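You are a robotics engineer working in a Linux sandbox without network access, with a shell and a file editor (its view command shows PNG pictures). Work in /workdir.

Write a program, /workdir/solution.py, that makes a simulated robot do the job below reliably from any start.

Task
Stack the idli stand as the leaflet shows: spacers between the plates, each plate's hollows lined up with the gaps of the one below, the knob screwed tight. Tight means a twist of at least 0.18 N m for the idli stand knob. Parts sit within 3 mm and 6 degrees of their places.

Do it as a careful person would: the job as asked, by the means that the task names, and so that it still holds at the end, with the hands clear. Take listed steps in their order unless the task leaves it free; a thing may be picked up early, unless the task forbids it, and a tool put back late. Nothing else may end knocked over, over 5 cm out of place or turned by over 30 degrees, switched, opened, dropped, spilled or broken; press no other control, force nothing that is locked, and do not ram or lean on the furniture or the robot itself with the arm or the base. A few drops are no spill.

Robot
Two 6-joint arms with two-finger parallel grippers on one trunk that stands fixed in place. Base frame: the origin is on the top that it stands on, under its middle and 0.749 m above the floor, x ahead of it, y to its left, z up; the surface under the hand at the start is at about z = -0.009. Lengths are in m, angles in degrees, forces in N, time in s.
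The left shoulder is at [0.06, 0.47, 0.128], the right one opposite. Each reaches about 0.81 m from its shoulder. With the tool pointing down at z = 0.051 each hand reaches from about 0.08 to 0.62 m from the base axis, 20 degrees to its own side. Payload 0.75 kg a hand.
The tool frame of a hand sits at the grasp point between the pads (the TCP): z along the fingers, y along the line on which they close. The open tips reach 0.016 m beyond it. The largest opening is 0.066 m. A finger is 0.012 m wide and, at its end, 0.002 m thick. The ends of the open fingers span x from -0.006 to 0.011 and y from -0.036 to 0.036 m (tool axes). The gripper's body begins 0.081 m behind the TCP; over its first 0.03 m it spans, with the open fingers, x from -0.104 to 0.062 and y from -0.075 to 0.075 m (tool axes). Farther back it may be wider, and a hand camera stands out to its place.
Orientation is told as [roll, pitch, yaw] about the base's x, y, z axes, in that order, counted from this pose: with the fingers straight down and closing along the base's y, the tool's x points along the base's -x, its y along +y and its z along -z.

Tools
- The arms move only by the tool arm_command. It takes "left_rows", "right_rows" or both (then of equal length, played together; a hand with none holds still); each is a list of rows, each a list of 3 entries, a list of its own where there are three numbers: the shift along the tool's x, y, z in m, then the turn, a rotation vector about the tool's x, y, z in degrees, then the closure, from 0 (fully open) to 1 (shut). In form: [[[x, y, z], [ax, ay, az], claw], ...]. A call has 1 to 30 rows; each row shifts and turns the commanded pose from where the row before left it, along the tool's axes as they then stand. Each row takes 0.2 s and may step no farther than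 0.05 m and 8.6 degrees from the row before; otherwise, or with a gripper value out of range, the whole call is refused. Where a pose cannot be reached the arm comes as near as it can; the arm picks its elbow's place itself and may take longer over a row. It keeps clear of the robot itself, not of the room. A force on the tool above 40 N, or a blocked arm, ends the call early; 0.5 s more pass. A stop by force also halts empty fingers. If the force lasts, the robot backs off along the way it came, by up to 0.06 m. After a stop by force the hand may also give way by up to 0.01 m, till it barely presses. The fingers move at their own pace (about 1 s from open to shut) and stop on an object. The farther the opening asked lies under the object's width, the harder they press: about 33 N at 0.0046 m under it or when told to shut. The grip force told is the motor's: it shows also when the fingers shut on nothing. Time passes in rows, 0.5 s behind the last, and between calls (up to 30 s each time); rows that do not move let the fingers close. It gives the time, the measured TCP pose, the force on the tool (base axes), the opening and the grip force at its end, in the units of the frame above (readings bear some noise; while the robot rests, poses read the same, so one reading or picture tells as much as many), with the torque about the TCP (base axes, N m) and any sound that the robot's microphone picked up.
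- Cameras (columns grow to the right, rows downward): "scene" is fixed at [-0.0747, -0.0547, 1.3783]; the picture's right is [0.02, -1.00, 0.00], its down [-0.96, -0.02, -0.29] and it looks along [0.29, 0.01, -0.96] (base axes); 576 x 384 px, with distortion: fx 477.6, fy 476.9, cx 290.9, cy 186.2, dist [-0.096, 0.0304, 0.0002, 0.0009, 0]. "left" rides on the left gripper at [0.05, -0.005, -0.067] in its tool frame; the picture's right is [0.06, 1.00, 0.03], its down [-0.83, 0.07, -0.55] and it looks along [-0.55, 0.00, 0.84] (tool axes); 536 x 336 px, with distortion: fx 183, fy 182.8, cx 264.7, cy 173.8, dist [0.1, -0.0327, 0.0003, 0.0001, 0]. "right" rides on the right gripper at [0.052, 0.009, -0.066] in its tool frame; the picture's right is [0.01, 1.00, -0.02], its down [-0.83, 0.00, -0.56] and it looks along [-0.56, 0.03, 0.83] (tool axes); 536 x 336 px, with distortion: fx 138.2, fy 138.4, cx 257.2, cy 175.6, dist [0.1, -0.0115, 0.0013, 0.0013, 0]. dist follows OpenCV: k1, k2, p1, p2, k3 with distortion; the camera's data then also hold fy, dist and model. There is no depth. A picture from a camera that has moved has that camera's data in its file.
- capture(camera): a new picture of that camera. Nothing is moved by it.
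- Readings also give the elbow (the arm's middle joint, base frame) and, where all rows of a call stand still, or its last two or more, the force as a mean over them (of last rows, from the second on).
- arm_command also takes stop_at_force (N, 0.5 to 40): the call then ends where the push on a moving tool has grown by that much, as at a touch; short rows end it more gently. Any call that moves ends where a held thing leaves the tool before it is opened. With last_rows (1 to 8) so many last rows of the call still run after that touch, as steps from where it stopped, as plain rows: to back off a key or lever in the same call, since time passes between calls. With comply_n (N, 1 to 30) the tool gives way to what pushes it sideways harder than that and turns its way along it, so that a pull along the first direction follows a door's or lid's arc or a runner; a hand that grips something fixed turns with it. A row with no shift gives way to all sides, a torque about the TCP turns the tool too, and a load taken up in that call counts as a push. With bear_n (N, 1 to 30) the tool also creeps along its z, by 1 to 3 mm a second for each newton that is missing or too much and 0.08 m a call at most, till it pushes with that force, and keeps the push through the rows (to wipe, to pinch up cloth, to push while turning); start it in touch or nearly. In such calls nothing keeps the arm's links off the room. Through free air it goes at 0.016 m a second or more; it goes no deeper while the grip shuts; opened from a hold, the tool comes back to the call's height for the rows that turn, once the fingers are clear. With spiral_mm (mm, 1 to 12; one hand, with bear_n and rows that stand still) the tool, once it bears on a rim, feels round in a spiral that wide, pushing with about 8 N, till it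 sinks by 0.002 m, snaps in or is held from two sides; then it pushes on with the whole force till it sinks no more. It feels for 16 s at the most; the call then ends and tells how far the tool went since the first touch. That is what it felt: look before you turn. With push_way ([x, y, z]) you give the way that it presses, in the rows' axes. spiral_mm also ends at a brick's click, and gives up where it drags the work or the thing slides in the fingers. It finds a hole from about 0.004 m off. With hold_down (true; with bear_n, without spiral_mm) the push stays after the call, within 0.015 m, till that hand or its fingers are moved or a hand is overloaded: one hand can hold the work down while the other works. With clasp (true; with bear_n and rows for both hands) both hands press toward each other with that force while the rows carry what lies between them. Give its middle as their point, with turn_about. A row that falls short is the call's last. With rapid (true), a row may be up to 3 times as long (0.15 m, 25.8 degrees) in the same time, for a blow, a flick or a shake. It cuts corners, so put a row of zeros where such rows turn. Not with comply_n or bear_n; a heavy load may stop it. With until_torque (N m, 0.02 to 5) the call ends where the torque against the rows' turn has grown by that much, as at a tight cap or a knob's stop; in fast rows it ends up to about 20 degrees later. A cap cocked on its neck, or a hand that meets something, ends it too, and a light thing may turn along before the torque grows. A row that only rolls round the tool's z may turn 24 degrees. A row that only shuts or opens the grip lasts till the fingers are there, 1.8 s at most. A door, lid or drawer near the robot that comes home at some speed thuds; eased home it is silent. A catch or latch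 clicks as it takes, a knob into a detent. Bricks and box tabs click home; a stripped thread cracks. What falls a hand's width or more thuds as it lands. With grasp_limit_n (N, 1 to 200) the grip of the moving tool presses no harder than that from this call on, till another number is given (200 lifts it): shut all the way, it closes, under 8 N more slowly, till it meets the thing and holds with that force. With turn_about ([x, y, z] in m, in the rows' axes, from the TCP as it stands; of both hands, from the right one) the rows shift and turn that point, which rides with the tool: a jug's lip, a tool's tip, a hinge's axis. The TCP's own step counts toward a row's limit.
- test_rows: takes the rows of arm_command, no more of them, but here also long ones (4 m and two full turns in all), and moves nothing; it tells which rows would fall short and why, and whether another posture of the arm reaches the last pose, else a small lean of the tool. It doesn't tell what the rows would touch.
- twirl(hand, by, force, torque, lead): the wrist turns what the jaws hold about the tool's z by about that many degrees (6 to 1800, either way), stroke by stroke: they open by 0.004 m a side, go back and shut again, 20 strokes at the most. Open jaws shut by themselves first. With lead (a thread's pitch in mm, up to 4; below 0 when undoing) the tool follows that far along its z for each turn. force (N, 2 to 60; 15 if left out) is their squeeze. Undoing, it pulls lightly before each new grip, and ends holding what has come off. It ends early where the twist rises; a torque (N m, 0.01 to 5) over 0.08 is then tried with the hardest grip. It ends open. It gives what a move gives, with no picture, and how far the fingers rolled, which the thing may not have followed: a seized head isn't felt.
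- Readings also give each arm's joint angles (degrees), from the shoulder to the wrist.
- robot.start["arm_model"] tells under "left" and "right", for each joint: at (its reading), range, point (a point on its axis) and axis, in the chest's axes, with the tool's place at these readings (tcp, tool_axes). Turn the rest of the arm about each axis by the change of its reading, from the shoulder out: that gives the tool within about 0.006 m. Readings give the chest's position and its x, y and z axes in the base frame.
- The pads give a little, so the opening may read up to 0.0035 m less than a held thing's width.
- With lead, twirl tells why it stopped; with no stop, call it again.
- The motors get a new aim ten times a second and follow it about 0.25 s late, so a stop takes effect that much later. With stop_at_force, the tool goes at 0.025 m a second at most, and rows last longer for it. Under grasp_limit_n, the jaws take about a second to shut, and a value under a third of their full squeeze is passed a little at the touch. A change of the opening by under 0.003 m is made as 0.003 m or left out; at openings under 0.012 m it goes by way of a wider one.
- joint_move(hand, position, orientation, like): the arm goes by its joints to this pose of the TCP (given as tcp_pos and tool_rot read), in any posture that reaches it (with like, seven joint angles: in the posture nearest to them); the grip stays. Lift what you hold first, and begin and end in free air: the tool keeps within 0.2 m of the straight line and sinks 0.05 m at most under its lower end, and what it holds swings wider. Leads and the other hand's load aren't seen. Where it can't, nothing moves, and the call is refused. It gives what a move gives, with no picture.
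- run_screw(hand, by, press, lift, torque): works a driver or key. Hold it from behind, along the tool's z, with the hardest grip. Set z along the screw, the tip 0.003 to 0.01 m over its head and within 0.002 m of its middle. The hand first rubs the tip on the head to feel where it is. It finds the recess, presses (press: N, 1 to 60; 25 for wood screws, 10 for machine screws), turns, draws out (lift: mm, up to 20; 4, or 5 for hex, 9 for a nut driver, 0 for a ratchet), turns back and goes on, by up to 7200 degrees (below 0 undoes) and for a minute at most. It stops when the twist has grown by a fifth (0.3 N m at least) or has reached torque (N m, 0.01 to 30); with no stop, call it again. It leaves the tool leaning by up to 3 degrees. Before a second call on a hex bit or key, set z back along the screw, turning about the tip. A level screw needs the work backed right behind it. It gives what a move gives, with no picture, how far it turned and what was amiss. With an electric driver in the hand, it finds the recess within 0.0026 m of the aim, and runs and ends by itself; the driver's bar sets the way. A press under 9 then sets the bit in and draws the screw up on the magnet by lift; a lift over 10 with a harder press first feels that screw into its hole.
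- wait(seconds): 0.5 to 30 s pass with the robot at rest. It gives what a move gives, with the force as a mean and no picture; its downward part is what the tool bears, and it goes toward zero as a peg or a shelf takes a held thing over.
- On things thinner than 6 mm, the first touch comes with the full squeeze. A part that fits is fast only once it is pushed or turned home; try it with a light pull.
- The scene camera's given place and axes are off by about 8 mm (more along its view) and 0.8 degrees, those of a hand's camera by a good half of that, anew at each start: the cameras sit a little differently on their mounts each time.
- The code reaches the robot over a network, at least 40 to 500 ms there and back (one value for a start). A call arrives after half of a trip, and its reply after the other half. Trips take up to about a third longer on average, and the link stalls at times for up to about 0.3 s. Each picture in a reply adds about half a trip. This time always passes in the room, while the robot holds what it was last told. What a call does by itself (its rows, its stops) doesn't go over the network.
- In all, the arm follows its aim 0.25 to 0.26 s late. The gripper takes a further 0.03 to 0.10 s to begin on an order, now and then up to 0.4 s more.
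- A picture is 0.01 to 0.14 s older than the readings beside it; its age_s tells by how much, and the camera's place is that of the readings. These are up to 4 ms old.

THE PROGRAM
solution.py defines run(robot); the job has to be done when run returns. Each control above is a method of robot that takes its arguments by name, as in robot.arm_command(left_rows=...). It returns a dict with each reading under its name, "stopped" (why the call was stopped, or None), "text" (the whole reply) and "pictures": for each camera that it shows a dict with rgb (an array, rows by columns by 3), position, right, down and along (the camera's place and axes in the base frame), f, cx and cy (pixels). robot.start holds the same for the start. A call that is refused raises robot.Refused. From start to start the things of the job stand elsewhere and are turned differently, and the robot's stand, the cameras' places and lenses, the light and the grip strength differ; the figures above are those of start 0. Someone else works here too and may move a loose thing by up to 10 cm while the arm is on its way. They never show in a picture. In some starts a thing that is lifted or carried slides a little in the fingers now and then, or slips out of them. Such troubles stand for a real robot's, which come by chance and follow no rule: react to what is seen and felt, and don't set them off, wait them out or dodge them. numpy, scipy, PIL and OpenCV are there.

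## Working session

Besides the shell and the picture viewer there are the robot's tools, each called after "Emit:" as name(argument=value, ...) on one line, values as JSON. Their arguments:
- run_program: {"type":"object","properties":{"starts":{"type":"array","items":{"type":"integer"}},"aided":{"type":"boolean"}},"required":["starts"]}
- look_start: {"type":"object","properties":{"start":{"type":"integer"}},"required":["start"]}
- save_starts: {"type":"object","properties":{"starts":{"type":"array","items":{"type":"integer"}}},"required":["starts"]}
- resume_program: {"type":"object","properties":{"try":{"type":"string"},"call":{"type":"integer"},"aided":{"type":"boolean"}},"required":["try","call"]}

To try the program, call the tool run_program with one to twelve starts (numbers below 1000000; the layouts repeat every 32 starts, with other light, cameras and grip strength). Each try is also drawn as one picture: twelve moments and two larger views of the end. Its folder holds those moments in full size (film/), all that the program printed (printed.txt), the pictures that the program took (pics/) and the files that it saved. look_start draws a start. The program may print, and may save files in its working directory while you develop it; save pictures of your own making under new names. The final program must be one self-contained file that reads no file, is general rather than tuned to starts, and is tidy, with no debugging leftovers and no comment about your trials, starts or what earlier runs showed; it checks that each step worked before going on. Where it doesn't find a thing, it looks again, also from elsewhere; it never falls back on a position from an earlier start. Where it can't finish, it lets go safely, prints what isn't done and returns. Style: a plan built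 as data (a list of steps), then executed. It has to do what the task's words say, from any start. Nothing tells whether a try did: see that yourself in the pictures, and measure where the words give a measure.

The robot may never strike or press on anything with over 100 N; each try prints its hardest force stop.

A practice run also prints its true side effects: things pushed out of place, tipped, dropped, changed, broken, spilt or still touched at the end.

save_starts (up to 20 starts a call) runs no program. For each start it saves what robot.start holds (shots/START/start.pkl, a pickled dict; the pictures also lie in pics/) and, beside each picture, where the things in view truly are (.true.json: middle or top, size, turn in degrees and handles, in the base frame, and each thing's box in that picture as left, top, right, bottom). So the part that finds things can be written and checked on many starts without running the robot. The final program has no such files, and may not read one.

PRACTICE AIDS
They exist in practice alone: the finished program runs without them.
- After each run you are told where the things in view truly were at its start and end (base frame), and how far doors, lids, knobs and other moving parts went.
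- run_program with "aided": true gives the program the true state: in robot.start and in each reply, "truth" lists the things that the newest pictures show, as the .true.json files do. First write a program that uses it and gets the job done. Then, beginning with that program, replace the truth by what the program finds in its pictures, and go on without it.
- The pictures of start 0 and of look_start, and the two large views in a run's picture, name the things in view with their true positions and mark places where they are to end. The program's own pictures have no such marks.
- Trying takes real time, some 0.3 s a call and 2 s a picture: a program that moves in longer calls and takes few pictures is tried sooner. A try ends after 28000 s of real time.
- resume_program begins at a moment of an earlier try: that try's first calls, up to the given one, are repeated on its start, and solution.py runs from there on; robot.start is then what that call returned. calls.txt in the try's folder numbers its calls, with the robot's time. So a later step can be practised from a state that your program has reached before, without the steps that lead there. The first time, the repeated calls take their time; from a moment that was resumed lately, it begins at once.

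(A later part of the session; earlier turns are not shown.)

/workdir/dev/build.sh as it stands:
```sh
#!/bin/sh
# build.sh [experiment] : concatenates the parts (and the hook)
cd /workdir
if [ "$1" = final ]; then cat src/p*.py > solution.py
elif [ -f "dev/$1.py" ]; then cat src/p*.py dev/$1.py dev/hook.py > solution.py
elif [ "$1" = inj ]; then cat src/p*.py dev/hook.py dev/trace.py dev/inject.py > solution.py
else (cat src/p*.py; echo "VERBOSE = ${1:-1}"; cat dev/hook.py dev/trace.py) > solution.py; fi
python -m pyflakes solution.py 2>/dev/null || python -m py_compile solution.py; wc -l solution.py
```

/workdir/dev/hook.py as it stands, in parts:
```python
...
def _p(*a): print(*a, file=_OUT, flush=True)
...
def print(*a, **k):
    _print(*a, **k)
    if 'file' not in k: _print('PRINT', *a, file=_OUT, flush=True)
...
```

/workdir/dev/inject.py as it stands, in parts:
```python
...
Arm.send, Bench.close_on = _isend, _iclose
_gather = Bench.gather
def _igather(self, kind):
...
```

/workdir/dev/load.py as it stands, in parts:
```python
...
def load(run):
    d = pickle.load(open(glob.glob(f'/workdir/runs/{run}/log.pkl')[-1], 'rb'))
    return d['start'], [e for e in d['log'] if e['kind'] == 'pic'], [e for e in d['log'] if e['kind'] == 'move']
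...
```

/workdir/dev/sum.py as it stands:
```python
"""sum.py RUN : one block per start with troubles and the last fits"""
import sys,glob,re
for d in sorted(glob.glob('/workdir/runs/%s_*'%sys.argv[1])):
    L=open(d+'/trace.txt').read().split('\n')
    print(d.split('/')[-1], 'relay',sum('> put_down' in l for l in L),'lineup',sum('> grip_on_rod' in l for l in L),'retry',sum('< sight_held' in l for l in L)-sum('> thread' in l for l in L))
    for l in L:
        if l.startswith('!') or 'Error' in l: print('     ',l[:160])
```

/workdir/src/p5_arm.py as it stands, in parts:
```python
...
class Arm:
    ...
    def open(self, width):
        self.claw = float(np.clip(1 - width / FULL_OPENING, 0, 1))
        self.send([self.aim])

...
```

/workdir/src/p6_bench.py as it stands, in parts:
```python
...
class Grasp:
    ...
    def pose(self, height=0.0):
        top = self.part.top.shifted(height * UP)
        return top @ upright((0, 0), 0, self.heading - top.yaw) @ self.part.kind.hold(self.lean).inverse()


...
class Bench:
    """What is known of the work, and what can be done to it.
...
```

```bash
cd /workdir; for s in 100 101 102 103; do echo "== $s"; grep -v "^      m" runs/031_start$s/trace.txt | grep "^!\|set_upright\|find_fallen\|put_down\|grip_on\|search_pl" | cut -c1-170 | awk '/find_fallen/ { s=$3; gsub(/[(,]/,"",s); if (s+0 < 0.3) next } {print}' | uniq | head -40; done
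```

```text
== 100
! TROUBLE in thread INJECTED at [  1.  11. 248.]
! LIES [('plate', [0.262, -0.03, 0.045], 4), ('spacer', [0.262, -0.031, 0.063], 4), ('plate', [0.338, 0.093, 0.025], 14)]
> set_upright (plate<[ 86.2 120.5  32.1] y143.1 t14.1>) t 328.4
> put_down (left plate<[-46.2 210.   23.5] y0.0 t0.0> score 1.8 askew -32 lean 30 reach 0.32) t 363.1
! TROUBLE in put_down stopped in row 8 (left hand): the held thing left the tool; the commanded pose is now the measured one
! LIES []
> grip_on_rod (plate, 0.05162, 0.1788) t 451.8
! TROUBLE in thread INJECTED at [ -72. -105.  196.]
! LIES []
  < find_fallen (0.7659, <[ -73.6 -102.4   11.8] y0.0 t0.0>) views 3
! TROUBLE in thread INJECTED at [ -65. -176.  238.]
! LIES []
  < find_fallen (0.5444, <[ -63.5 -180.3   21.7] y0.0 t0.0>) views 3
== 101
! TROUBLE in thread INJECTED at [ -4.  20. 247.]
! LIES [('plate', [0.287, -0.092, 0.081], 4), ('spacer', [0.263, -0.021, 0.084], 4)]
  < find_fallen (0.7366, <[-44.7 -99.9  12.9] y0.0 t0.0>) views 3
> search_plates (spacer) t 498.3
  < find_fallen (0.3989, <[-19.9  71.4  88.4] y0.0 t0.0>) views 3
  < find_fallen (0.3189, <[-14.9  36.9  87.6] y0.0 t90.0>) views 3
  < find_fallen (0.5805, <[-19.9  73.3  86.4] y0.0 t0.0>) views 3
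> set_upright (spacer<[-19.9  73.3  86.4] y0.0 t0.0>) t 531.6
> put_down (right spacer<[ -81.9 -120.    12.9] y0.0 t0.0> score 1.1 askew -64 lean 30 reach 0.30) t 559.5
  < find_fallen (0.7447, <[ -79.8 -119.9   13.4] y0.0 t0.0>) views 3
  < find_fallen (0.7214, <[-44.3 -98.9  10.9] y0.0 t0.0>) views 3
> grip_on_rod (plate, 0.08895, 0.7394) t 703.3
> put_down (left plate<[-64.4 180.   23.8] y0.0 t0.0> score 5.0 askew -32 lean 30 reach 0.42) t 993.0
! TROUBLE in thread INJECTED at [-25.  66. 233.]
! LIES []
> grip_on_rod (plate, 0.1257, 0.1864) t 1161.0
! TROUBLE in add no knob is found that a hand can take
! LIES []
  < find_fallen (0.5429, <[   7.9 -134.4   22.2] y0.0 t53.0>) views 3
> set_upright (knob<[   7.9 -134.4   22.2] y0.0 t53.0>) t 1368.7
> put_down (right knob<[ -80.9 -165.    24.5] y0.0 t0.0> score 1.4 askew -64 lean -15 reach 0.26) t 1395.8
  < find_fallen (0.5074, <[ -73.2 -170.    24.7] y0.0 t53.0>) views 3
> set_upright (knob<[ -73.2 -170.    24.7] y0.0 t53.0>) t 1509.2
> put_down (right knob<[ -80.9 -120.    24.5] y0.0 t0.0> score 1.7 askew 32 lean 30 reach 0.30) t 1536.9
  < find_fallen (0.5702, <[ -79.2 -117.1   23. ] y0.0 t0.0>) views 3
! TROUBLE in thread INJECTED at [ -80. -118.  242.]
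! LIES [('knob', [0.216, -0.246, 0.019], 90)]
  < find_fallen (0.511, <[ -79.7 -160.3   15.7] y0.0 t90.0>) views 3
> set_upright (knob<[ -79.7 -160.3   15.7] y0.0 t90.0>) t 1792.4
> put_down (right knob<[ -80.9 -225.    24.5] y0.0 t0.0> score 1.4 askew -48 lean -30 reach 0.22) t 1818.1
  < find_fallen (0.5999, <[ -74.2 -225.7   24.5] y0.0 t0.0>) views 3
== 102
! TROUBLE in thread INJECTED at [ 26. -46. 246.]
! LIES [('spacer', [0.308, -0.119, 0.066], 4), ('plate', [0.385, -0.228, 0.03], 15), ('plate', [0.308, -0.119, 0.048], 4)]
> set_upright (plate<[  84.1 -109.9   33.2] y-145.2 t15.1>) t 304.1
> put_down (right plate<[ 106.  -165.    23.3] y0.0 t0.0> score 1.8 askew -40 lean 30 reach 0.38) t 333.7
! TROUBLE in thread INJECTED at [-12.  42. 240.]
! LIES [('spacer', [0.522, -0.008, 0.008], 90)]
  < find_fallen (0.7339, <[ -72.4 -118.4   10.7] y0.0 t0.0>) views 3
  < find_fallen (0.4219, <[208.1 124.5   2.5] y0.0 t90.0>) views 3
> set_upright (spacer<[208.1 124.5   2.5] y0.0 t90.0>) t 609.9
! TROUBLE in set_upright no hand can take the fallen spacer
! LIES [('spacer', [0.522, -0.008, 0.008], 90)]
  < find_fallen (0.741, <[ -72.3 -117.8    9.7] y0.0 t0.0>) views 3
  < find_fallen (0.4031, <[207.9 111.9   3. ] y0.0 t90.0>) views 3
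> set_upright (spacer<[207.9 111.9   3. ] y0.0 t90.0>) t 709.8
! TROUBLE in set_upright no hand can take the fallen spacer
! LIES [('spacer', [0.522, -0.008, 0.008], 90)]
  < find_fallen (0.7402, <[ -72.8 -118.1   11.2] y0.0 t0.0>) views 3
  < find_fallen (0.3912, <[208.5 112.    2.5] y0.0 t90.0>) views 3
> set_upright (spacer<[208.5 112.    2.5] y0.0 t90.0>) t 810.3
! TROUBLE in set_upright no hand can take the fallen spacer
! LIES [('spacer', [0.522, -0.008, 0.008], 90)]
  < find_fallen (0.758, <[ -73.2 -118.5   11.7] y0.0 t0.0>) views 3
> search_plates (spacer) t 891.9
  < find_fallen (0.3296, <[ 40.1 -21.3  84.1] y0.0 t90.0>) views 3
  < find_fallen (0.3254, <[-14.8  43.9  86.1] y0.0 t90.0>) views 3
  < find_fallen (0.3248, <[-14.5  44.6  86.1] y0.0 t90.0>) views 3
  < find_fallen (0.3214, <[ 40.3 -21.4  84.1] y0.0 t90.0>) views 3
  < find_fallen (0.3, <[ -10.9 -249.4   20.3] y0.0 t90.0>) views 3
  < find_fallen (0.3259, <[  -2.9 -328.1   22.8] y0.0 t90.0>) views 3
  < find_fallen (0.3294, <[  -3.1 -326.9   20.8] y0.0 t90.0>) views 3
  < find_fallen (0.7194, <[ -72.2 -117.4    8.7] y0.0 t0.0>) views 3
  < find_fallen (0.3649, <[206.8 117.8   7.2] y0.0 t0.0>) views 3
> grip_on_rod (plate, 0.08711, 0.7361) t 1062.1
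! TROUBLE in add no spacer is found that a hand can take
! LIES [('spacer', [0.522, -0.008, 0.008], 90)]
  < find_fallen (0.3596, <[208.2 111.8   3.5] y0.0 t90.0>) views 3
> set_upright (spacer<[208.2 111.8   3.5] y0.0 t90.0>) t 1266.1
! TROUBLE in set_upright no hand can take the fallen spacer
! LIES [('spacer', [0.522, -0.008, 0.008], 90)]
  < find_fallen (0.3809, <[207.9 111.3   3.5] y0.0 t90.0>) views 3
== 103
> put_down (left plate<[-70.8 210.   25.2] y0.0 t0.0> score 3.9 askew -24 lean 30 reach 0.38) t 390.6
! TROUBLE in thread INJECTED at [-52. -84. 248.]
! LIES []
  < find_fallen (0.7735, <[ -74.4 -119.8   12.7] y0.0 t0.0>) views 3
> put_down (left plate<[-70.8 195.   25.2] y0.0 t0.0> score 3.8 askew -24 lean 30 reach 0.40) t 647.7
! TROUBLE in thread INJECTED at [  1.   1. 238.]
! LIES [('plate', [0.253, 0.158, 0.023], 180)]
! TROUBLE in pick INJECTED at [ -67. -200.   65.]
! LIES [('plate', [0.32, -0.059, 0.17], 180), ('knob', [0.215, -0.271, 0.028], 53)]
  < find_fallen (0.6343, <[ -89.3 -228.    25.6] y0.0 t53.0>) views 3
> set_upright (knob<[ -89.3 -228.    25.6] y0.0 t53.0>) t 917.3
> put_down (right knob<[ -63.4 -150.    25.9] y0.0 t0.0> score -0.7 askew -120 lean -15 reach 0.32) t 933.9
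> search_plates (knob) t 1049.1
  < find_fallen (0.4107, <[  0.4  30.2 185.6] y0.0 t53.0>) views 3
  < find_fallen (0.4141, <[  0.7  32.9 182.6] y0.0 t53.0>) views 3
  < find_fallen (0.3078, <[-10.3  18.6 186.6] y0.0 t53.0>) views 3
  < find_fallen (0.3518, <[-37.1 -10.9 187. ] y0.0 t0.0>) views 3
  < find_fallen (0.3323, <[-36.8  -9.1 184.5] y0.0 t0.0>) views 3
  < find_fallen (0.3081, <[ -1.9  40.4 177.1] y0.0 t53.0>) views 3
! TROUBLE in add no knob is found that a hand can take
! LIES [('plate', [0.32, -0.059, 0.17], 180)]
  < find_fallen (0.6228, <[ -67.6 -199.9   24.9] y0.0 t0.0>) views 3
```

```bash
cd /workdir && grep -v "^      m" runs/031_start103/trace.txt | awk '/INJECTED at \[  1/ {f=1} f' | grep -v "survey" | head -42 | cut -c1-190; python - <<'EOF'
import json,glob
for s in (0,6):
    T=json.load(open(glob.glob(f'/workdir/shots/{s}/pics/*scene.true.json')[0])); T=T if isinstance(T,list) else T['things']
    for t in T:
        if any(k in t['name'] for k in ('leaflet','foot','board','liner')): print({k:v for k,v in t.items() if k not in ('box',)})
EOF
```

```text
! TROUBLE in thread INJECTED at [  1.   1. 238.]
PRINT stack plate 4: INJECTED at [  1.   1. 238.]
> make_safe () t 696.7
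> add (plate, 6) t 704.5
! LIES [('plate', [0.253, 0.158, 0.023], 180)]
> take_stock (plate) t 704.5
  < list_parts (plate<[-86.7 211.7  25.2] y7.0 t0.0>, knob<[ -64.4 -193.8   25.9] y0.0 t0.0>)
   [pic 124 sight_top_plate call 558]
  < fit_outlines <[  0.5   0.6 133.5] y0.0 t0.0> d[0.3 0.1 0.4] [0.9]
  < fit_outlines <[  0.4   0.3 133.2] y-0.1 t0.2> d[ 0.3 -0.1  0.1] [0.9 0.8 0.9 1.  0.9]
  < sight_top_plate <[  0.4   0.3 133.2] y-0.1 t0.2> want z 133.1 TRUE pl[321 -60 131]-5/0 pl[320 -60  53]-5/0 sp[320 -60 151]-16/0 pl[320 -60  92]128/0 fo[320 -60 104]-95/0
  STATE 6 t 775.9
   [pic 125 sight_rod call 560]
   [pic 126 sight_rod call 562]
   [pic 127 sight_rod call 564]
  < find_rod [0.2 1.7] d[-0.2  1.4] 0.52
> pick (right plate<[-86.7 211.7  25.2] y7.0 t0.0> score 2.0 askew 16 lean 30 reach 0.66) t 780.2
   [pic 128 pick call 571]
  < fit_outlines <[-86.7 213.   25.8] y7.1 t0.3> d[-0.   1.3  0.6] [1.  0.3 1. ]
  < fit_outlines <[-86.6 212.6  26.1] y6.9 t0.2> d[0.1 0.9 0.9] [1.  0.3 1.  0.8 0.8 0.8 0.9]
   [pic 129 pick call 577]
  < fit_outlines <[-86.2 213.5  26. ] y6.9 t0.5> d[ 0.5  0.9 -0.2] [1.  0.2 0.9]
  < fit_outlines <[-86.3 213.   26.1] y7.1 t0.3> d[0.3 0.5 0. ] [1.  0.2 1.  0.5 0.7 0.4 0.7]
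> thread (0.7286, 2.356) t 799.5
   [pic 130 sight_held call 585]
  < fit_outlines <[ -2.5   4.2 220.3] y-44.4 t2.3> d[-1.4 -1.2  1.2] [1.  0.8 0.6]
  < fit_outlines <[ -2.2   4.6 219.9] y-44.4 t1.6> d[-1.1 -0.8  0.7] [1.  0.8 0.5 0.5 0.9 1.  0.9]
  < sight_held [3.825  0.1265 7.9418] TRUE pl[321 -60 131]-5/0 pl[320 -60  53]-5/0 pl[318 -57 217]41/179 sp[320 -60 151]-16/0 pl[320 -60  92]128/0 fo[320 -60 104]-95/0
   [pic 131 sight_top_plate call 605]
  < fit_outlines <[ -0.6   1.3 170.5] y0.0 t0.0> d[-0.8 -0.5 -1.5] [1.]
  < fit_outlines <[ -0.7   1.3 170.9] y-44.7 t0.1> d[-0.8 -0.5 -1.1] [1.  1.  0.9 1.  1. ]
  < sight_top_plate <[ -0.7   1.3 170.9] y-44.7 t0.1> want z 172.0 TRUE pl[321 -60 131]-5/0 pl[320 -60  53]-5/0 pl[320 -59 170]40/180 sp[320 -60 151]-16/0 pl[320 -60  92]128/0 fo[320 -60 104
  STATE 7 t 820.8
> add (knob, 7) t 820.8
   [pic 132 sight_top_plate call 607]
  < fit_outlines <[ -0.7   1.7 170.4] y0.0 t0.0> d[-0.1  0.4 -1.7] [1.]
  < fit_outlines <[ -0.8   1.7 170.7] y-44.7 t0.1> d[-0.1  0.5 -1.3] [1. 1. 1. 1. 1.]
  < sight_top_plate <[ -0.8   1.7 170.7] y-44.7 t0.1> want z 172.0 TRUE pl[321 -60 131]-5/0 pl[320 -60  53]-5/0 pl[320 -59 170]40/180 sp[320 -60 151]-16/0 pl[320 -60  92]128/0 fo[320 -60 104
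  STATE 7 t 822.1
   [pic 133 sight_rod call 609]
   [pic 134 sight_rod call 611]
   [pic 135 sight_rod call 613]
{'name': 'idli stand foot', 'centre': [0.321, -0.04, 0.092], 'size': [0.116, 0.116, 0.179], 'yaw': -88.0, 'tilt': 0, 'foot_top_z': [0.002, 0.181]}
{'name': 'blue work board', 'centre': [0.359, -0.038, 0.0], 'size': [0.771, 0.289, 0.018], 'yaw': -88.0, 'tilt': 0, 'foot_top_z': [-0.009, 0.009]}
{'name': 'idli stand leaflet', 'centre': [0.634, -0.027, 0.124], 'size': [0.422, 0.194, 0.267], 'yaw': -88.0, 'tilt': 0, 'foot_top_z': [-0.009, 0.257]}
{'name': 'steel liner', 'centre': [0.653, -0.371, 0.024], 'size': [0.222, 0.222, 0.067], 'yaw': -88.0, 'tilt': 0, 'foot_top_z': [-0.009, 0.058]}
{'name': 'idli stand foot', 'centre': [0.309, -0.117, 0.094], 'size': [0.111, 0.111, 0.171], 'yaw': -93.0, 'tilt': 0, 'foot_top_z': [0.008, 0.179]}
{'name': 'blue work board', 'centre': [0.346, -0.119, 0.006], 'size': [0.739, 0.277, 0.018], 'yaw': -93.0, 'tilt': 0, 'foot_top_z': [-0.003, 0.014]}
{'name': 'idli stand leaflet', 'centre': [0.619, -0.131, 0.121], 'size': [0.393, 0.18, 0.248], 'yaw': -93.0, 'tilt': 0, 'foot_top_z': [-0.003, 0.245]}
```

```bash
cd /workdir && cat src/p3_plate.py
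```

```text
# ---------------------------------------------------------------- plates

# A plate's frame sits in the middle of its sheet; its x and y run through the gaps.
STEAM_HOLES = np.vstack([np.array([[59.8, 0, 0], [69, 7.9, 0], [69, -7.9, 0]]) @ rot_z(k * np.pi / 2).T for k in range(4)]) / 1000
LIP = ring(72, PLATE_R, RIM_H - SHEET_H)


@dataclass
class PlateSighting:
    """What one picture shows of one plate."""
    view: View
    holes: np.ndarray
    hole_uv: np.ndarray
    rim: Edges
    pose: Pose = None
    support: float = 0  # the share of its holes and rim that is found

    def misses(self, seen, scale):
        """Pixel errors of the holes and of the rim for a plate posed `seen` in the camera's axes."""
        holes = self.view.pixels(seen(STEAM_HOLES[self.holes] * scale)) - self.hole_uv
        return holes, self.rim.misses(self.view.pixels(seen(LIP * scale)))

    def residuals(self, seen, scale, width=0.5):
        holes, rim = self.misses(seen, scale)
        return np.r_[soften(holes.ravel(), width) / 0.25, soften(rim, width) / 0.8]


def dark_spots(view, pose, half, step=0.001):
    """Places on the xy plane of `pose` that look like steam holes."""
    points, uv, seen = view.flatten(pose, half, step)
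    light = np.log(sample(view.grey, uv) + 15)
    fine = blur(light, 0.001 / step)
    depth = around(fine, 0.0052 / step).min(0) - fine
    bowl = blur(light, 0.003 / step) - blur(light, 0.0015 / step)
    seen = ndimage.minimum_filter(seen, int(0.006 / step), mode='constant')
    cells = peaks(bowl, 0.01, 5)
    cells = cells[(seen & (depth > 0.09))[tuple(cells.T)]][:150]
    spots = []
    for i, j in cells:
        offset = [(a - c) / (2 * (a - 2 * b + c) - 1e-9) for a, b, c in (bowl[i - 1:i + 2, j], bowl[i, j - 1:j + 2])]
        spots.append(points[i, j] + pose.R[:, :2] @ offset * step)
    return np.array(spots).reshape(-1, 3)


def plate_guesses(spots, pose, scale, tolerance=0.005):
    """Plate poses on the xy plane of `pose` that explain many of the spots, best first."""
    flat = pose.inverse()(spots) @ [1, 1j, 0]
    pattern = STEAM_HOLES @ [scale, 1j * scale, 0]
    apart = np.abs(flat[:, None] - flat)
    guesses = []
    for a, b in np.argwhere(np.abs(apart - abs(pattern[1] - pattern[2])) < 0.004):
        turn = (flat[a] - flat[b]) / apart[a, b] / 1j
        middle = (flat[a] + flat[b]) / 2
        if np.abs(flat - (middle + turn * (pattern[0] - pattern[1].real))).min() > 0.004:
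            continue
        turns = turn * np.exp(1j * DEG * np.arange(-14, 15, 2))
        centres = middle - turns * pattern[1].real
        misses = np.abs((centres[:, None] + turns[:, None] * pattern)[..., None] - flat).min(2)
        votes = (1 / (1 + (misses / tolerance) ** 4)).sum(1)
        best = votes.argmax()
        guesses.append((votes[best], centres[best], turns[best]))
    kept = []
    for votes, centre, turn in sorted(guesses, key=lambda guess: -guess[0]):
        if votes > 3.8 and all(abs(centre - other) > 0.03 for other, _ in kept):
            kept.append((centre, turn))
    return [pose @ upright([centre.real, centre.imag], 0, np.angle(turn)) for centre, turn in kept]


def fit_plate(view, guess, scale, slack=1.0):
    """Fit a plate near `guess`; None if the picture does not bear it out."""
    x = np.zeros(6)
    spread = [0.02, 0.02, 0.004 * slack, 0.02 * slack, 0.02 * slack, 0.2]
    to_camera = view.pose.inverse()
    per_metre = view.focal[0] / np.linalg.norm(guess.p - view.pose.p)
    for tolerance in (0.007, 0.004, 0.0025):
        pose = guess.nudged(x)
        spots = dark_spots(view, pose, 0.085)
        if len(spots) < 3:
            return None
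        apart = np.linalg.norm(pose(STEAM_HOLES * scale)[:, None] - spots, axis=2)
        holes = np.flatnonzero(apart.min(1) < tolerance)
        edge = pose(LIP * scale)
        rim = loop_edges(view.steel, view.project(edge), max(2.0, tolerance * per_metre), 8).only(view.shows(edge))
        sighting = PlateSighting(view, holes, view.project(spots[apart.argmin(1)[holes]]), rim)
        width = max(0.5, tolerance * per_metre / 8)
        x, _ = solve(lambda x: sighting.residuals(to_camera @ guess.nudged(x), scale, width), x, spread)
    sighting.pose = guess.nudged(x)
    hole_misses, rim_misses = sighting.misses(to_camera @ sighting.pose, scale)
    good_holes, good_rim = (np.linalg.norm(hole_misses, axis=1) < 1.5).sum(), (np.abs(rim_misses) < 1.2).sum()
    sighting.support = (good_holes / len(STEAM_HOLES) + good_rim / len(LIP)) / 2
    return sighting if good_holes >= 4 and good_rim >= 12 and sighting.support > 0.33 else None


def find_plates(view, plane, half, scale, slack=1.0):
    """All plates that lie about on the xy plane of `plane`, within `half` of its origin."""
    found = []
    for guess in plate_guesses(dark_spots(view, plane, half), plane, scale)[:6]:
        if all(gap(guess.p, other.pose.p) > 0.08 for other in found):
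            sighting = fit_plate(view, guess, scale, slack)
            if sighting:
                found.append(sighting)
    return found


class Model:
    """Where one arm's tool and camera truly are, learnt from the plates it has seen.

    Its numbers: joint offsets (0:6), give of the joints under the hand's weight (6:12),
    tilt of the stand (12:14), the camera's mount (14:20), the board's height and the parts' scale.
    """
    SPREAD = np.array([1e-5, 0.02, 0.02, 0.04, 0.04, 0.04] + [1e-5, 0.02, 0.02, 0.05, 0.05, 1e-5] + [0.012] * 2
                      + [0.05] * 6 + [0.01, 0.03])
    MEAN = np.array([0.0] * 9 + [-0.03, -0.03] + [0.0] * 9 + [0.008, 1.0])

    def __init__(self, chain, told_mount):
        self.chain, self.told_mount = chain, told_mount
        self.forget()

    scale = property(lambda self: self.x[21])

    def forget(self):
        self.x = self.MEAN.copy()
        self.set_mount(np.zeros(6), np.eye(6) * 0.006 ** 2)
        self.tracks = []
        self.to_work = upright((0, 0), 0.0)

    def set_mount(self, mount, covariance):
        self.x[14:20] = self.finger_mount = mount
        self.finger_weight = np.linalg.inv(np.linalg.cholesky(covariance + np.diag([0.0003] * 3 + [0.001] * 3) ** 2))

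    def stand(self, x):
        R = rot([x[12], x[13], 0.0])
        return self.to_work @ Pose(self.chain.shoulder - R @ self.chain.shoulder - x[20] * UP, R)

    def mount(self, x=None):
        return self.told_mount.nudged((self.x if x is None else x)[14:20])

    def tool(self, q, x=None):
        x = self.x if x is None else x
        return self.stand(x) @ self.chain.forward(q + x[:6] + x[6:12] * self.chain.levers(q))

    def joints(self, pose):
        q = self.chain.inverse(self.stand(self.x).inverse() @ pose) - self.x[:6]
        return q - self.x[6:12] * self.chain.levers(q)

    def learn(self, view, tolerance):
        """Take in the plates that the view shows on the board, and fit the model anew."""
        view.place()
        slack = 4 if sum(len(track['seen']) for track in self.tracks) < 3 else 2
        sightings = find_plates(view, upright(view.tool.p, SHEET_H * self.scale), 0.25, self.scale, slack)
        if not sightings:
            return
        for sighting in sightings:
            pose = sighting.pose
            for track in self.tracks:
                x, y, yaw = track['place']
                if gap(pose.p, (x, y)) < tolerance and abs(wrap(pose.yaw - yaw, np.pi / 2)) < 8 * DEG:
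                    track['seen'].append((sighting, np.round((pose.yaw - yaw) / (np.pi / 2)) * np.pi / 2))
                    break
            else:
                self.tracks.append(dict(place=np.r_[pose.p[:2], pose.yaw], seen=[(sighting, 0.0)]))
        n = len(self.x)
        places = np.concatenate([track['place'] for track in self.tracks])

        def residuals(z):
            mount, to_camera = self.mount(z), {}
            out = [self.finger_weight @ (z[14:20] - self.finger_mount)]
            for track, place in zip(self.tracks, z[n:].reshape(-1, 3)):
                for sighting, quarter in track['seen']:
                    if sighting.view not in to_camera:
                        to_camera[sighting.view] = (self.tool(sighting.view.q, z) @ mount).inverse()
                    plate = upright(place, SHEET_H * z[21], place[2] + quarter)
                    out.append(sighting.residuals(to_camera[sighting.view] @ plate, z[21], 1.0))
            return np.concatenate(out)

        z, _ = solve(residuals, np.r_[self.x, places], np.r_[self.SPREAD, np.full(len(places), 0.3)], np.r_[self.MEAN, places])
        self.x = z[:n]
        for track, place in zip(self.tracks, z[n:].reshape(-1, 3)):
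            track['place'] = place
```

```bash
cd /workdir && python - <<'EOF'
s=open('dev/inject.py').read(); i=s.index('_gather = Bench.gather')
open('dev/inject.py','w').write(s[:i])
open('dev/trace.py','a').write('\n'+s[i:]+'''
_ms = Bench.make_safe
def _ims(self):
    _p('! AT', (self.arm.pose.p * 1000).round(), self.carried and self.carried.part.kind.name); return _ms(self)
Bench.make_safe = _ims
''')
EOF
sh dev/build.sh 1
```

```text
1684 solution.py
```

Emit:
run_program(starts=[104,105,106,107,108,109,110,111,112,113,114,115], aided=true)

```text
start 104: the program ran to its end; ended at 842 s after 604 calls; force stops 0; side effects: none; picture: runs/032_start104/film.png
truly, at the start (base frame, m): idli plate middle [0.266, 0.134, 0.017], turned 47.0 degrees; steel spacer middle [0.227, 0.013, 0.012], turned 0.0 degrees; idli plate middle [0.391, -0.333, 0.017], turned -101.0 degrees; steel spacer middle [0.214, -0.047, 0.012], turned 88.0 degrees; idli plate middle [0.382, -0.029, 0.017], turned 77.0 degrees; steel spacer middle [0.221, -0.283, 0.012], turned 171.0 degrees; idli plate middle [0.254, -0.48, 0.017], turned -44.0 degrees; idli stand knob middle [0.224, -0.326, 0.018], turned 67.0 degrees; idli stand foot middle [0.28, -0.171, 0.095], turned -89.0 degrees; blue work board middle [0.319, -0.17, 0.003], turned -89.0 degrees; idli stand leaflet middle [0.593, -0.167, 0.122], turned -89.0 degrees
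truly, at the end (base frame, m): idli plate middle [0.28, -0.171, 0.046], turned -2.0 degrees; steel spacer middle [0.28, -0.171, 0.065], turned 25.0 degrees; idli plate middle [0.28, -0.171, 0.121], turned -93.0 degrees; steel spacer middle [0.28, -0.171, 0.102], turned 132.0 degrees; idli plate middle [0.28, -0.171, 0.084], turned 42.0 degrees; steel spacer middle [0.28, -0.171, 0.14], turned 131.0 degrees; idli plate middle [0.28, -0.171, 0.159], turned -47.0 degrees; idli stand knob middle [0.28, -0.17, 0.183], turned 97.0 degrees; idli stand foot middle [0.28, -0.17, 0.095], turned -93.0 degrees; steel liner middle [0.603, -0.512, 0.027], turned -89.0 degrees; blue work board middle [0.319, -0.17, 0.003], turned -89.0 degrees; green checked napkin middle [0.217, -0.776, 0.012], its own corners [[0.327, -0.799, -0.006], [0.305, -0.7, -0.006], [0.126, -0.767, -0.006], [0.236, -0.891, -0.003]], 29% lying open; idli stand leaflet middle [0.593, -0.167, 0.122], turned -89.0 degrees
The stand is stacked and its knob is tight.

start 105: the program ran to its end; ended at 870 s after 676 calls; force stops 0; side effects: none; picture: runs/032_start105/film.png
truly, at the start (base frame, m): idli plate middle [0.297, 0.212, 0.016], turned 47.0 degrees; steel spacer middle [0.248, 0.069, 0.011], turned 38.0 degrees; idli plate middle [0.416, -0.247, 0.016], turned 15.0 degrees; steel spacer middle [0.238, 0.013, 0.011], turned -21.0 degrees; idli plate middle [0.42, 0.066, 0.016], turned -2.0 degrees; steel spacer middle [0.233, -0.217, 0.011], turned 81.0 degrees; idli plate middle [0.259, -0.405, 0.016], turned 139.0 degrees; idli stand knob middle [0.247, -0.264, 0.017], turned -161.0 degrees; idli stand foot middle [0.304, -0.093, 0.096], turned -92.0 degrees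; blue work board middle [0.344, -0.095, 0.001], turned -92.0 degrees; idli stand leaflet middle [0.619, -0.104, 0.127], turned -92.0 degrees; steel liner middle [0.611, -0.449, 0.026], turned -92.0 degrees
truly, at the end (base frame, m): idli plate middle [0.304, -0.095, 0.161], turned 41.0 degrees; idli plate middle [0.304, -0.095, 0.046], turned -3.0 degrees; idli plate middle [0.304, -0.095, 0.084], turned -48.0 degrees; idli plate middle [0.304, -0.095, 0.123], turned 177.0 degrees; idli stand knob middle [0.304, -0.094, 0.187], turned 60.0 degrees; green checked napkin middle [0.214, -0.695, 0.01], its own corners [[0.322, -0.723, -0.008], [0.306, -0.623, -0.008], [0.123, -0.682, -0.008], [0.227, -0.811, -0.005]], 29% lying open; steel liner middle [0.611, -0.449, 0.026], turned -92.0 degrees; red chapati box middle [0.572, -0.708, 0.024], turned -92.0 degrees
The stand is stacked and its knob is tight.

start 106: the program ran to its end; ended at 890 s after 654 calls; force stops 0; side effects: none; picture: runs/032_start106/film.png
truly, at the start (base frame, m): idli plate middle [0.265, 0.195, 0.023], turned -61.0 degrees; steel spacer middle [0.215, 0.065, 0.018], turned 180.0 degrees; idli plate middle [0.426, -0.255, 0.023], turned 155.0 degrees; steel spacer middle [0.219, -0.022, 0.018], turned 2.0 degrees; idli plate middle [0.38, 0.054, 0.023], turned 6.0 degrees; steel spacer middle [0.218, -0.228, 0.018], turned 10.0 degrees; idli plate middle [0.269, -0.402, 0.023], turned 155.0 degrees; idli stand knob middle [0.225, -0.301, 0.024], turned 112.0 degrees; idli stand foot middle [0.294, -0.109, 0.101], turned -87.0 degrees; blue work board middle [0.332, -0.107, 0.009], turned -87.0 degrees; idli stand leaflet middle [0.607, -0.09, 0.135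], turned -87.0 degrees
truly, at the end (base frame, m): idli plate middle [0.292, -0.112, 0.165], turned -45.0 degrees; steel spacer middle [0.292, -0.111, 0.071], turned 124.0 degrees; idli plate middle [0.292, -0.111, 0.09], turned 136.0 degrees; steel spacer middle [0.292, -0.112, 0.108], turned 74.0 degrees; idli plate middle [0.292, -0.112, 0.052], turned 2.0 degrees; steel spacer middle [0.292, -0.112, 0.146], turned 47.0 degrees; idli plate middle [0.292, -0.111, 0.127], turned -179.0 degrees; idli stand knob middle [0.292, -0.111, 0.19], turned 57.0 degrees; green checked napkin middle [0.259, -0.716, 0.017], its own corners [[0.37, -0.735, 0.0], [0.344, -0.636, 0.0], [0.168, -0.712, 0.0], [0.284, -0.83, 0.003]], 29% lying open; steel liner middle [0.632, -0.434, 0.03], turned -87.0 degrees; idli stand foot middle [0.292, -0.111, 0.101], turned -89.0 degrees
inspect the stand: the knob does not show screwed down on the top plate
The stand is stacked and its knob is tight.

start 107: the program ran to its end; ended at 804 s after 632 calls; force stops 0; side effects: none; picture: runs/032_start107/film.png
truly, at the start (base frame, m): idli plate middle [0.238, 0.15, 0.02], turned -172.0 degrees; steel spacer middle [0.218, 0.022, 0.015], turned -60.0 degrees; idli plate middle [0.409, -0.314, 0.02], turned 39.0 degrees; steel spacer middle [0.203, -0.069, 0.015], turned 0.0 degrees; idli plate middle [0.378, 0.018, 0.02], turned 143.0 degrees; steel spacer middle [0.238, -0.276, 0.015], turned 178.0 degrees; idli plate middle [0.319, -0.464, 0.02], turned 151.0 degrees; idli stand knob middle [0.234, -0.316, 0.02], turned -10.0 degrees; idli stand foot middle [0.287, -0.159, 0.098], turned -83.0 degrees; blue work board middle [0.325, -0.154, 0.005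], turned -83.0 degrees; idli stand leaflet middle [0.599, -0.121, 0.132], turned -83.0 degrees; steel liner middle [0.644, -0.463, 0.032], turned -83.0 degrees
truly, at the end (base frame, m): idli plate middle [0.286, -0.158, 0.049], turned -177.0 degrees; steel spacer middle [0.285, -0.158, 0.068], turned -115.0 degrees; idli plate middle [0.286, -0.157, 0.125], turned 4.0 degrees; steel spacer middle [0.286, -0.158, 0.106], turned 52.0 degrees; idli plate middle [0.285, -0.158, 0.087], turned 139.0 degrees; steel spacer middle [0.286, -0.158, 0.143], turned 153.0 degrees; idli plate middle [0.286, -0.158, 0.162], turned -131.0 degrees; idli stand knob middle [0.286, -0.158, 0.187], turned 16.0 degrees; green checked napkin middle [0.289, -0.767, 0.014], its own corners [[0.401, -0.779, -0.003], [0.369, -0.682, -0.003], [0.198, -0.768, -0.003], [0.32, -0.879, -0.001]], 29% lying open; idli stand foot middle [0.286, -0.158, 0.098], turned -87.0 degrees; blue work board middle [0.325, -0.154, 0.005], turned -83.0 degrees; steel liner middle [0.644, -0.463, 0.032], turned -83.0 degrees
The stand is stacked and its knob is tight.

start 108: the program ran to its end; ended at 1073 s after 670 calls; force stops 0; side effects: none; picture: runs/032_start108/film.png
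truly, at the start (base frame, m): idli plate middle [0.325, 0.238, 0.023], turned 48.0 degrees; steel spacer middle [0.264, 0.103, 0.018], turned 59.0 degrees; idli plate middle [0.395, -0.223, 0.023], turned 95.0 degrees; steel spacer middle [0.26, 0.056, 0.018], turned 147.0 degrees; idli plate middle [0.417, 0.083, 0.023], turned 76.0 degrees; steel spacer middle [0.223, -0.191, 0.018], turned 50.0 degrees; idli plate middle [0.254, -0.348, 0.023], turned -105.0 degrees; idli stand knob middle [0.241, -0.233, 0.024], turned -15.0 degrees; idli stand foot middle [0.315, -0.06, 0.103], turned -95.0 degrees; blue work board middle [0.355, -0.064, 0.008], turned -95.0 degrees; idli stand leaflet middle [0.628, -0.09, 0.131], turned -95.0 degrees; steel liner middle [0.601, -0.434, 0.03], turned -95.0 degrees
truly, at the end (base frame, m): idli plate middle [0.314, -0.06, 0.17], turned 36.0 degrees; idli plate middle [0.314, -0.061, 0.053], turned 173.0 degrees; idli plate middle [0.314, -0.061, 0.092], turned 36.0 degrees; idli plate middle [0.314, -0.059, 0.131], turned -99.0 degrees; idli stand knob middle [0.314, -0.06, 0.195], turned -156.0 degrees; green checked napkin middle [0.19, -0.655, 0.017], its own corners [[0.296, -0.69, -0.001], [0.285, -0.589, -0.001], [0.1, -0.637, -0.001], [0.196, -0.771, 0.002]], 29% lying open; steel liner middle [0.601, -0.434, 0.03], turned -95.0 degrees; red chapati box middle [0.56, -0.694, 0.028], turned -96.0 degrees
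The stand is stacked and its knob is tight.

start 109: the program ran to its end; ended at 2036 s after 1359 calls; force stops 0; side effects: none; picture: runs/032_start109/film.png
truly, at the start (base frame, m): idli plate middle [0.317, 0.272, 0.016], turned 155.0 degrees; steel spacer middle [0.272, 0.129, 0.011], turned 119.0 degrees; idli plate middle [0.445, -0.179, 0.016], turned 107.0 degrees; steel spacer middle [0.254, 0.087, 0.011], turned -117.0 degrees; idli plate middle [0.409, 0.118, 0.016], turned -11.0 degrees; steel spacer middle [0.285, -0.119, 0.011], turned 36.0 degrees; idli plate middle [0.314, -0.328, 0.016], turned 126.0 degrees; idli stand knob middle [0.289, -0.176, 0.016], turned 163.0 degrees; idli stand foot middle [0.333, -0.025, 0.091], turned -89.0 degrees; blue work board middle [0.371, -0.024, 0.002], turned -89.0 degrees; idli stand leaflet middle [0.646, -0.018, 0.128], turned -89.0 degrees
truly, at the end (base frame, m): idli plate middle [0.332, -0.025, 0.044], turned 81.0 degrees; idli plate middle [0.332, -0.025, 0.117], turned 80.0 degrees; idli plate middle [0.332, -0.025, 0.08], turned -56.0 degrees; idli plate middle [0.332, -0.025, 0.153], turned 132.0 degrees; idli stand knob middle [0.332, -0.025, 0.177], turned 60.0 degrees; green checked napkin middle [0.276, -0.631, 0.011], its own corners [[0.385, -0.653, -0.006], [0.363, -0.553, -0.006], [0.184, -0.623, -0.006], [0.295, -0.745, -0.004]], 29% lying open; red chapati box middle [0.634, -0.623, 0.024], turned -89.0 degrees
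stack plate 3: the plate did not get down to its seat
put the knob on: the knob does not go onto the rod
put the knob on: the knob does not go onto the rod
tighten the knob: the right hand cannot get there
The stand is stacked and its knob is tight.

start 110: the program ran to its end; ended at 931 s after 637 calls; force stops 0; side effects: none; picture: runs/032_start110/film.png
truly, at the start (base frame, m): idli plate middle [0.297, 0.161, 0.014], turned -94.0 degrees; steel spacer middle [0.266, 0.039, 0.009], turned 154.0 degrees; idli plate middle [0.409, -0.26, 0.014], turned 165.0 degrees; steel spacer middle [0.241, -0.037, 0.009], turned 26.0 degrees; idli plate middle [0.415, 0.028, 0.014], turned 115.0 degrees; steel spacer middle [0.261, -0.257, 0.009], turned -159.0 degrees; idli plate middle [0.304, -0.412, 0.014], turned 171.0 degrees; idli stand knob middle [0.25, -0.309, 0.014], turned 156.0 degrees; idli stand foot middle [0.313, -0.131, 0.091], turned -87.0 degrees; blue work board middle [0.352, -0.128, -0.001], turned -87.0 degrees; idli stand leaflet middle [0.626, -0.113, 0.123], turned -87.0 degrees
truly, at the end (base frame, m): idli plate middle [0.311, -0.131, 0.043], turned -90.0 degrees; steel spacer middle [0.311, -0.132, 0.061], turned 132.0 degrees; idli plate middle [0.311, -0.131, 0.118], turned 179.0 degrees; steel spacer middle [0.311, -0.131, 0.099], turned 90.0 degrees; idli plate middle [0.311, -0.131, 0.08], turned 135.0 degrees; steel spacer middle [0.312, -0.131, 0.136], turned 172.0 degrees; idli plate middle [0.311, -0.131, 0.155], turned -138.0 degrees; idli stand knob middle [0.311, -0.131, 0.18], turned -32.0 degrees; green checked napkin middle [0.276, -0.738, 0.008], its own corners [[0.387, -0.757, -0.009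], [0.361, -0.658, -0.009], [0.185, -0.733, -0.009], [0.3, -0.852, -0.006]], 29% lying open; idli stand foot middle [0.311, -0.131, 0.091], turned -90.0 degrees; steel liner middle [0.65, -0.458, 0.021], turned -87.0 degrees; blue work board middle [0.351, -0.128, -0.001], turned -87.0 degrees
The stand is stacked and its knob is tight.

start 111: the simulator could not run this start; take another

start 112: the program ran to its end; ended at 1600 s after 1035 calls; force stops 0; side effects: none; picture: runs/032_start112/film.png
truly, at the start (base frame, m): idli plate middle [0.335, 0.217, 0.018], turned -137.0 degrees; steel spacer middle [0.272, 0.084, 0.013], turned 45.0 degrees; idli plate middle [0.415, -0.228, 0.018], turned 81.0 degrees; steel spacer middle [0.276, 0.036, 0.013], turned 91.0 degrees; idli plate middle [0.442, 0.059, 0.018], turned 174.0 degrees; steel spacer middle [0.247, -0.213, 0.013], turned 167.0 degrees; idli plate middle [0.309, -0.373, 0.018], turned -13.0 degrees; idli stand knob middle [0.26, -0.26, 0.019], turned -145.0 degrees; idli stand foot middle [0.326, -0.084, 0.095], turned -93.0 degrees; blue work board middle [0.365, -0.087, 0.004], turned -93.0 degrees; idli stand leaflet middle [0.639, -0.101, 0.128], turned -93.0 degrees; steel liner middle [0.626, -0.446, 0.03], turned -93.0 degrees
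truly, at the end (base frame, m): idli plate middle [0.323, -0.084, 0.122], turned 172.0 degrees; idli plate middle [0.324, -0.084, 0.047], turned 83.0 degrees; idli plate middle [0.323, -0.084, 0.159], turned -143.0 degrees; idli plate middle [0.323, -0.084, 0.084], turned 36.0 degrees; idli stand knob middle [0.324, -0.084, 0.184], turned -38.0 degrees; green checked napkin middle [0.224, -0.684, 0.013], its own corners [[0.331, -0.715, -0.005], [0.317, -0.614, -0.005], [0.133, -0.67, -0.005], [0.235, -0.8, -0.002]], 29% lying open; steel liner middle [0.626, -0.446, 0.03], turned -93.0 degrees
put the knob on: the knob does not go onto the rod
The stand is stacked and its knob is tight.

start 113: the program ran to its end; ended at 887 s after 672 calls; force stops 0; side effects: none; picture: runs/032_start113/film.png
truly, at the start (base frame, m): idli plate middle [0.199, 0.284, 0.016], turned -54.0 degrees; steel spacer middle [0.144, 0.131, 0.01], turned 140.0 degrees; idli plate middle [0.371, -0.172, 0.016], turned -115.0 degrees; steel spacer middle [0.177, 0.068, 0.01], turned 114.0 degrees; idli plate middle [0.322, 0.157, 0.016], turned -118.0 degrees; steel spacer middle [0.21, -0.142, 0.01], turned 20.0 degrees; idli plate middle [0.248, -0.317, 0.016], turned -16.0 degrees; idli stand knob middle [0.216, -0.194, 0.016], turned -133.0 degrees; idli stand foot middle [0.245, -0.024, 0.094], turned -83.0 degrees; blue work board middle [0.284, -0.019, 0.001], turned -83.0 degrees; idli stand leaflet middle [0.557, 0.012, 0.127], turned -83.0 degrees; steel liner middle [0.601, -0.33, 0.023], turned -83.0 degrees
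truly, at the end (base frame, m): idli plate middle [0.246, -0.023, 0.045], turned -88.0 degrees; idli plate middle [0.246, -0.024, 0.121], turned -89.0 degrees; steel spacer middle [0.246, -0.023, 0.102], turned 83.0 degrees; idli plate middle [0.246, -0.023, 0.083], turned -132.0 degrees; steel spacer middle [0.246, -0.024, 0.14], turned -14.0 degrees; idli plate middle [0.246, -0.024, 0.159], turned 47.0 degrees; idli stand knob middle [0.246, -0.024, 0.184], turned 113.0 degrees; green checked napkin middle [0.245, -0.632, 0.01], its own corners [[0.356, -0.644, -0.008], [0.325, -0.547, -0.008], [0.153, -0.633, -0.008], [0.275, -0.744, -0.005]], 29% lying open; red chapati box middle [0.566, -0.591, 0.021], turned -85.0 degrees; steel liner middle [0.601, -0.33, 0.023], turned -83.0 degrees
The stand is stacked and its knob is tight.

start 114: the program did not end by itself; ended at 283 s after 224 calls; force stops 0; side effects: none; picture: runs/032_start114/film.png
truly, at the start (base frame, m): idli plate middle [0.249, 0.13, 0.014], turned 116.0 degrees; steel spacer middle [0.208, -0.023, 0.009], turned 12.0 degrees; idli plate middle [0.388, -0.339, 0.014], turned -55.0 degrees; steel spacer middle [0.207, -0.091, 0.009], turned 141.0 degrees; idli plate middle [0.369, -0.016, 0.014], turned -79.0 degrees; steel spacer middle [0.184, -0.307, 0.009], turned -38.0 degrees; idli plate middle [0.254, -0.494, 0.014], turned 4.0 degrees; idli stand knob middle [0.191, -0.353, 0.015], turned 55.0 degrees; idli stand foot middle [0.274, -0.186, 0.09], turned -88.0 degrees; blue work board middle [0.312, -0.184, 0.0], turned -88.0 degrees; idli stand leaflet middle [0.586, -0.176, 0.122], turned -88.0 degrees
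truly, at the end (base frame, m): idli plate middle [0.274, -0.184, 0.043], turned 92.0 degrees; steel spacer middle [0.274, -0.185, 0.061], turned 5.0 degrees; idli plate middle [0.388, -0.339, 0.014], turned -55.0 degrees; steel spacer middle [0.207, -0.091, 0.009], turned 141.0 degrees; idli plate middle [0.368, -0.014, 0.014], turned -68.0 degrees; steel spacer middle [0.184, -0.307, 0.009], turned -38.0 degrees; idli plate middle [0.254, -0.494, 0.014], turned 4.0 degrees; idli stand knob middle [0.191, -0.353, 0.015], turned 55.0 degrees; idli stand foot middle [0.274, -0.185, 0.09], turned -88.0 degrees; blue work board middle [0.312, -0.184, 0.0], turned -88.0 degrees; idli stand leaflet middle [0.586, -0.176, 0.122], turned -88.0 degrees
stack plate 2: stopped in row 8 (right hand): the held thing left the tool; the commanded pose is now the measured one

start 115: the program ran to its end; ended at 1075 s after 788 calls; force stops 0; side effects: none; picture: runs/032_start115/film.png
truly, at the start (base frame, m): idli plate middle [0.28, 0.138, 0.016], turned -7.0 degrees; steel spacer middle [0.227, 0.015, 0.011], turned -88.0 degrees; idli plate middle [0.393, -0.324, 0.016], turned -163.0 degrees; steel spacer middle [0.241, -0.036, 0.011], turned 82.0 degrees; idli plate middle [0.388, -0.031, 0.016], turned -76.0 degrees; steel spacer middle [0.228, -0.293, 0.011], turned -169.0 degrees; idli plate middle [0.257, -0.468, 0.016], turned -154.0 degrees; idli stand knob middle [0.224, -0.351, 0.017], turned 48.0 degrees; steel liner middle [0.603, -0.521, 0.026], turned -91.0 degrees; idli stand foot middle [0.29, -0.172, 0.093], turned -91.0 degrees; blue work board middle [0.329, -0.172, 0.002], turned -91.0 degrees; idli stand leaflet middle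 [0.604, -0.176, 0.129], turned -91.0 degrees; green checked napkin middle [0.211, -0.775, 0.011], its own corners [[0.32, -0.801, -0.006], [0.301, -0.701, -0.006], [0.12, -0.764, -0.006], [0.227, -0.89, -0.004]], 29% lying open
truly, at the end (base frame, m): idli plate middle [0.292, -0.172, 0.082], turned -48.0 degrees; idli plate middle [0.292, -0.171, 0.119], turned 178.0 degrees; steel spacer middle [0.291, -0.172, 0.101], turned 134.0 degrees; idli plate middle [0.292, -0.172, 0.045], turned -91.0 degrees; steel spacer middle [0.291, -0.171, 0.138], turned 156.0 degrees; idli plate middle [0.292, -0.171, 0.156], turned -138.0 degrees; idli stand knob middle [0.292, -0.171, 0.18], turned 62.0 degrees; idli stand foot middle [0.292, -0.171, 0.093], turned -92.0 degrees; steel liner middle [0.603, -0.521, 0.026], turned -91.0 degrees; blue work board middle [0.328, -0.172, 0.002], turned -91.0 degrees; green checked napkin middle [0.211, -0.775, 0.011], its own corners [[0.32, -0.801, -0.006], [0.301, -0.701, -0.006], [0.12, -0.764, -0.006], [0.227, -0.89, -0.004]], 29% lying open
stack plate 1: stopped in row 4 (right hand): the held thing left the tool; the commanded pose is now the measured one
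stack plate 3: stopped in row 7 (right hand): the held thing left the tool; the commanded pose is now the measured one
The stand is stacked and its knob is tight.
```

```bash
cd /workdir; ls -la runs/032_start114 runs/032_start111; tail -5 runs/032_start114/trace.txt | cut -c1-250; tail -3 runs/032_start114/calls.txt | cut -c1-300; cat runs/032_start114/printed.txt; tail -3 runs/032_start111/trace.txt | cut -c1-200; python dev/sum.py 032
```

```text
runs/032_start111:
total 7032
drwxr-xr-x  4 agent agent    4096 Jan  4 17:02 .
drwxr-xr-x 89 agent agent    4096 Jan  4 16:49 ..
drwxr-xr-x  2 agent agent   20480 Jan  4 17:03 .link
drwxr-xr-x  2 agent agent   12288 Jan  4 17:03 pics
-rw-r--r--  1 agent agent     118 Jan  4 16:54 printed.txt
-rw-r--r--  1 agent agent   85129 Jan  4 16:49 solution.py
-rw-r--r--  1 agent agent 1753428 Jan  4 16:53 state1.pkl
-rw-r--r--  1 agent agent 1753097 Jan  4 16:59 state2.pkl
-rw-r--r--  1 agent agent 1752936 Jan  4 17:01 state3.pkl
-rw-r--r--  1 agent agent 1752779 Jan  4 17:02 state4.pkl
-rw-r--r--  1 agent agent   41807 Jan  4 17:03 trace.txt

runs/032_start114:
total 4944
drwxr-xr-x  4 agent agent    4096 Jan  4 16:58 .
drwxr-xr-x 89 agent agent    4096 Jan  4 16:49 ..
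-rw-r--r--  1 agent agent    4927 Jan  1  1970 calls.txt
drwxr-xr-x  2 agent agent    4096 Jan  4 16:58 film
-rw-r--r--  1 agent agent 1402020 Jan  1  1970 film.png
drwxr-xr-x  2 agent agent    4096 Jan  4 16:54 pics
-rw-r--r--  1 agent agent     119 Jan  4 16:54 printed.txt
-rw-r--r--  1 agent agent   85129 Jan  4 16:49 solution.py
-rw-r--r--  1 agent agent 1753294 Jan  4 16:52 state1.pkl
-rw-r--r--  1 agent agent 1752959 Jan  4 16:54 state2.pkl
-rw-r--r--  1 agent agent   25627 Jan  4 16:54 trace.txt
   [pic 54 survey call 199]
      m r survey/travel/go 279.6 [123.9 125.2 241.4] lead [1.  0.7 8.6] F [-7.8, -8.2, -5.1] M -0.13 op 0.0661   
   [pic 55 survey call 201]
      m r survey/travel/go 282.3 [  9.2 222.3 240.1] lead [-1.6  1.5  9.9] F [-4.0, -9.0, -3.4] M 0.0 op 0.0661   
   [pic 56 survey call 203]
222 279.8 s capture
223 282.3 s arm_command
224 282.4 s capture
stack plate 2: stopped in row 8 (right hand): the held thing left the tool; the commanded pose is now the measured one
  < fit_outlines <[ 102.  -153.3   23.9] y139.3 t0.2> d[-0.3  0.  -0.1] [1.  0.7 1.  0.9 1.  0.8 0.8]
      m r pick/feed/go 535.8 [  98.5 -155.8   55.5] lead [ 1.6 -5.1 -4. ] F [0.5, 0.3, 2.8] M -0.01 op 0.037   
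      m r pick/feed/go 537.0 [ 100.4 -155.2   47. ] lead [ 0.5 -4.4 -3.7] F [1.0, 0.3, 2.8] M 0.04 op 0.037   
032_start104 relay 0 lineup 0 retry 0
032_start105 relay 1 lineup 0 retry 0
032_start106 relay 1 lineup 0 retry 0
      ! AT [ 27.  25. 246.] None
032_start107 relay 0 lineup 1 retry 0
032_start108 relay 1 lineup 0 retry 0
032_start109 relay 5 lineup 2 retry 8
      ! TROUBLE in thread the plate did not get down to its seat
      ! AT [  1.   0. 186.] plate
      ! LIES []
      ! TROUBLE in thread the knob does not go onto the rod
      ! AT [  2.  -8. 211.] knob
      ! LIES []
      ! TROUBLE in thread the knob does not go onto the rod
      ! AT [  1.  -4. 214.] knob
      ! LIES []
      ! TROUBLE in tighten the right hand cannot get there
      ! AT [  1.  -2. 220.] None
032_start110 relay 0 lineup 0 retry 0
032_start111 relay 0 lineup 0 retry -1
      ! TROUBLE in thread stopped in row 4 (left hand): the held thing left the tool; the commanded pose is now the measured one
      ! AT [100. 171. 142.] plate
      ! LIES []
032_start112 relay 5 lineup 0 retry 4
      ! TROUBLE in thread the knob does not go onto the rod
      ! AT [ -5.  -1. 227.] knob
      ! LIES []
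032_start113 relay 0 lineup 0 retry 0
032_start114 relay 0 lineup 0 retry -1
      ! TROUBLE in thread stopped in row 8 (right hand): the held thing left the tool; the commanded pose is now the measured one
      ! AT [ 93. 162. 238.] plate
      ! LIES []
032_start115 relay 0 lineup 0 retry -1
      ! TROUBLE in thread stopped in row 4 (right hand): the held thing left the tool; the commanded pose is now the measured one
      ! AT [-20. 289. 125.] plate
      ! LIES []
      ! TROUBLE in pick stopped in row 7 (right hand): the held thing left the tool; the commanded pose is now the measured one
      ! AT [  99. -157.   67.] plate
      ! LIES []
```

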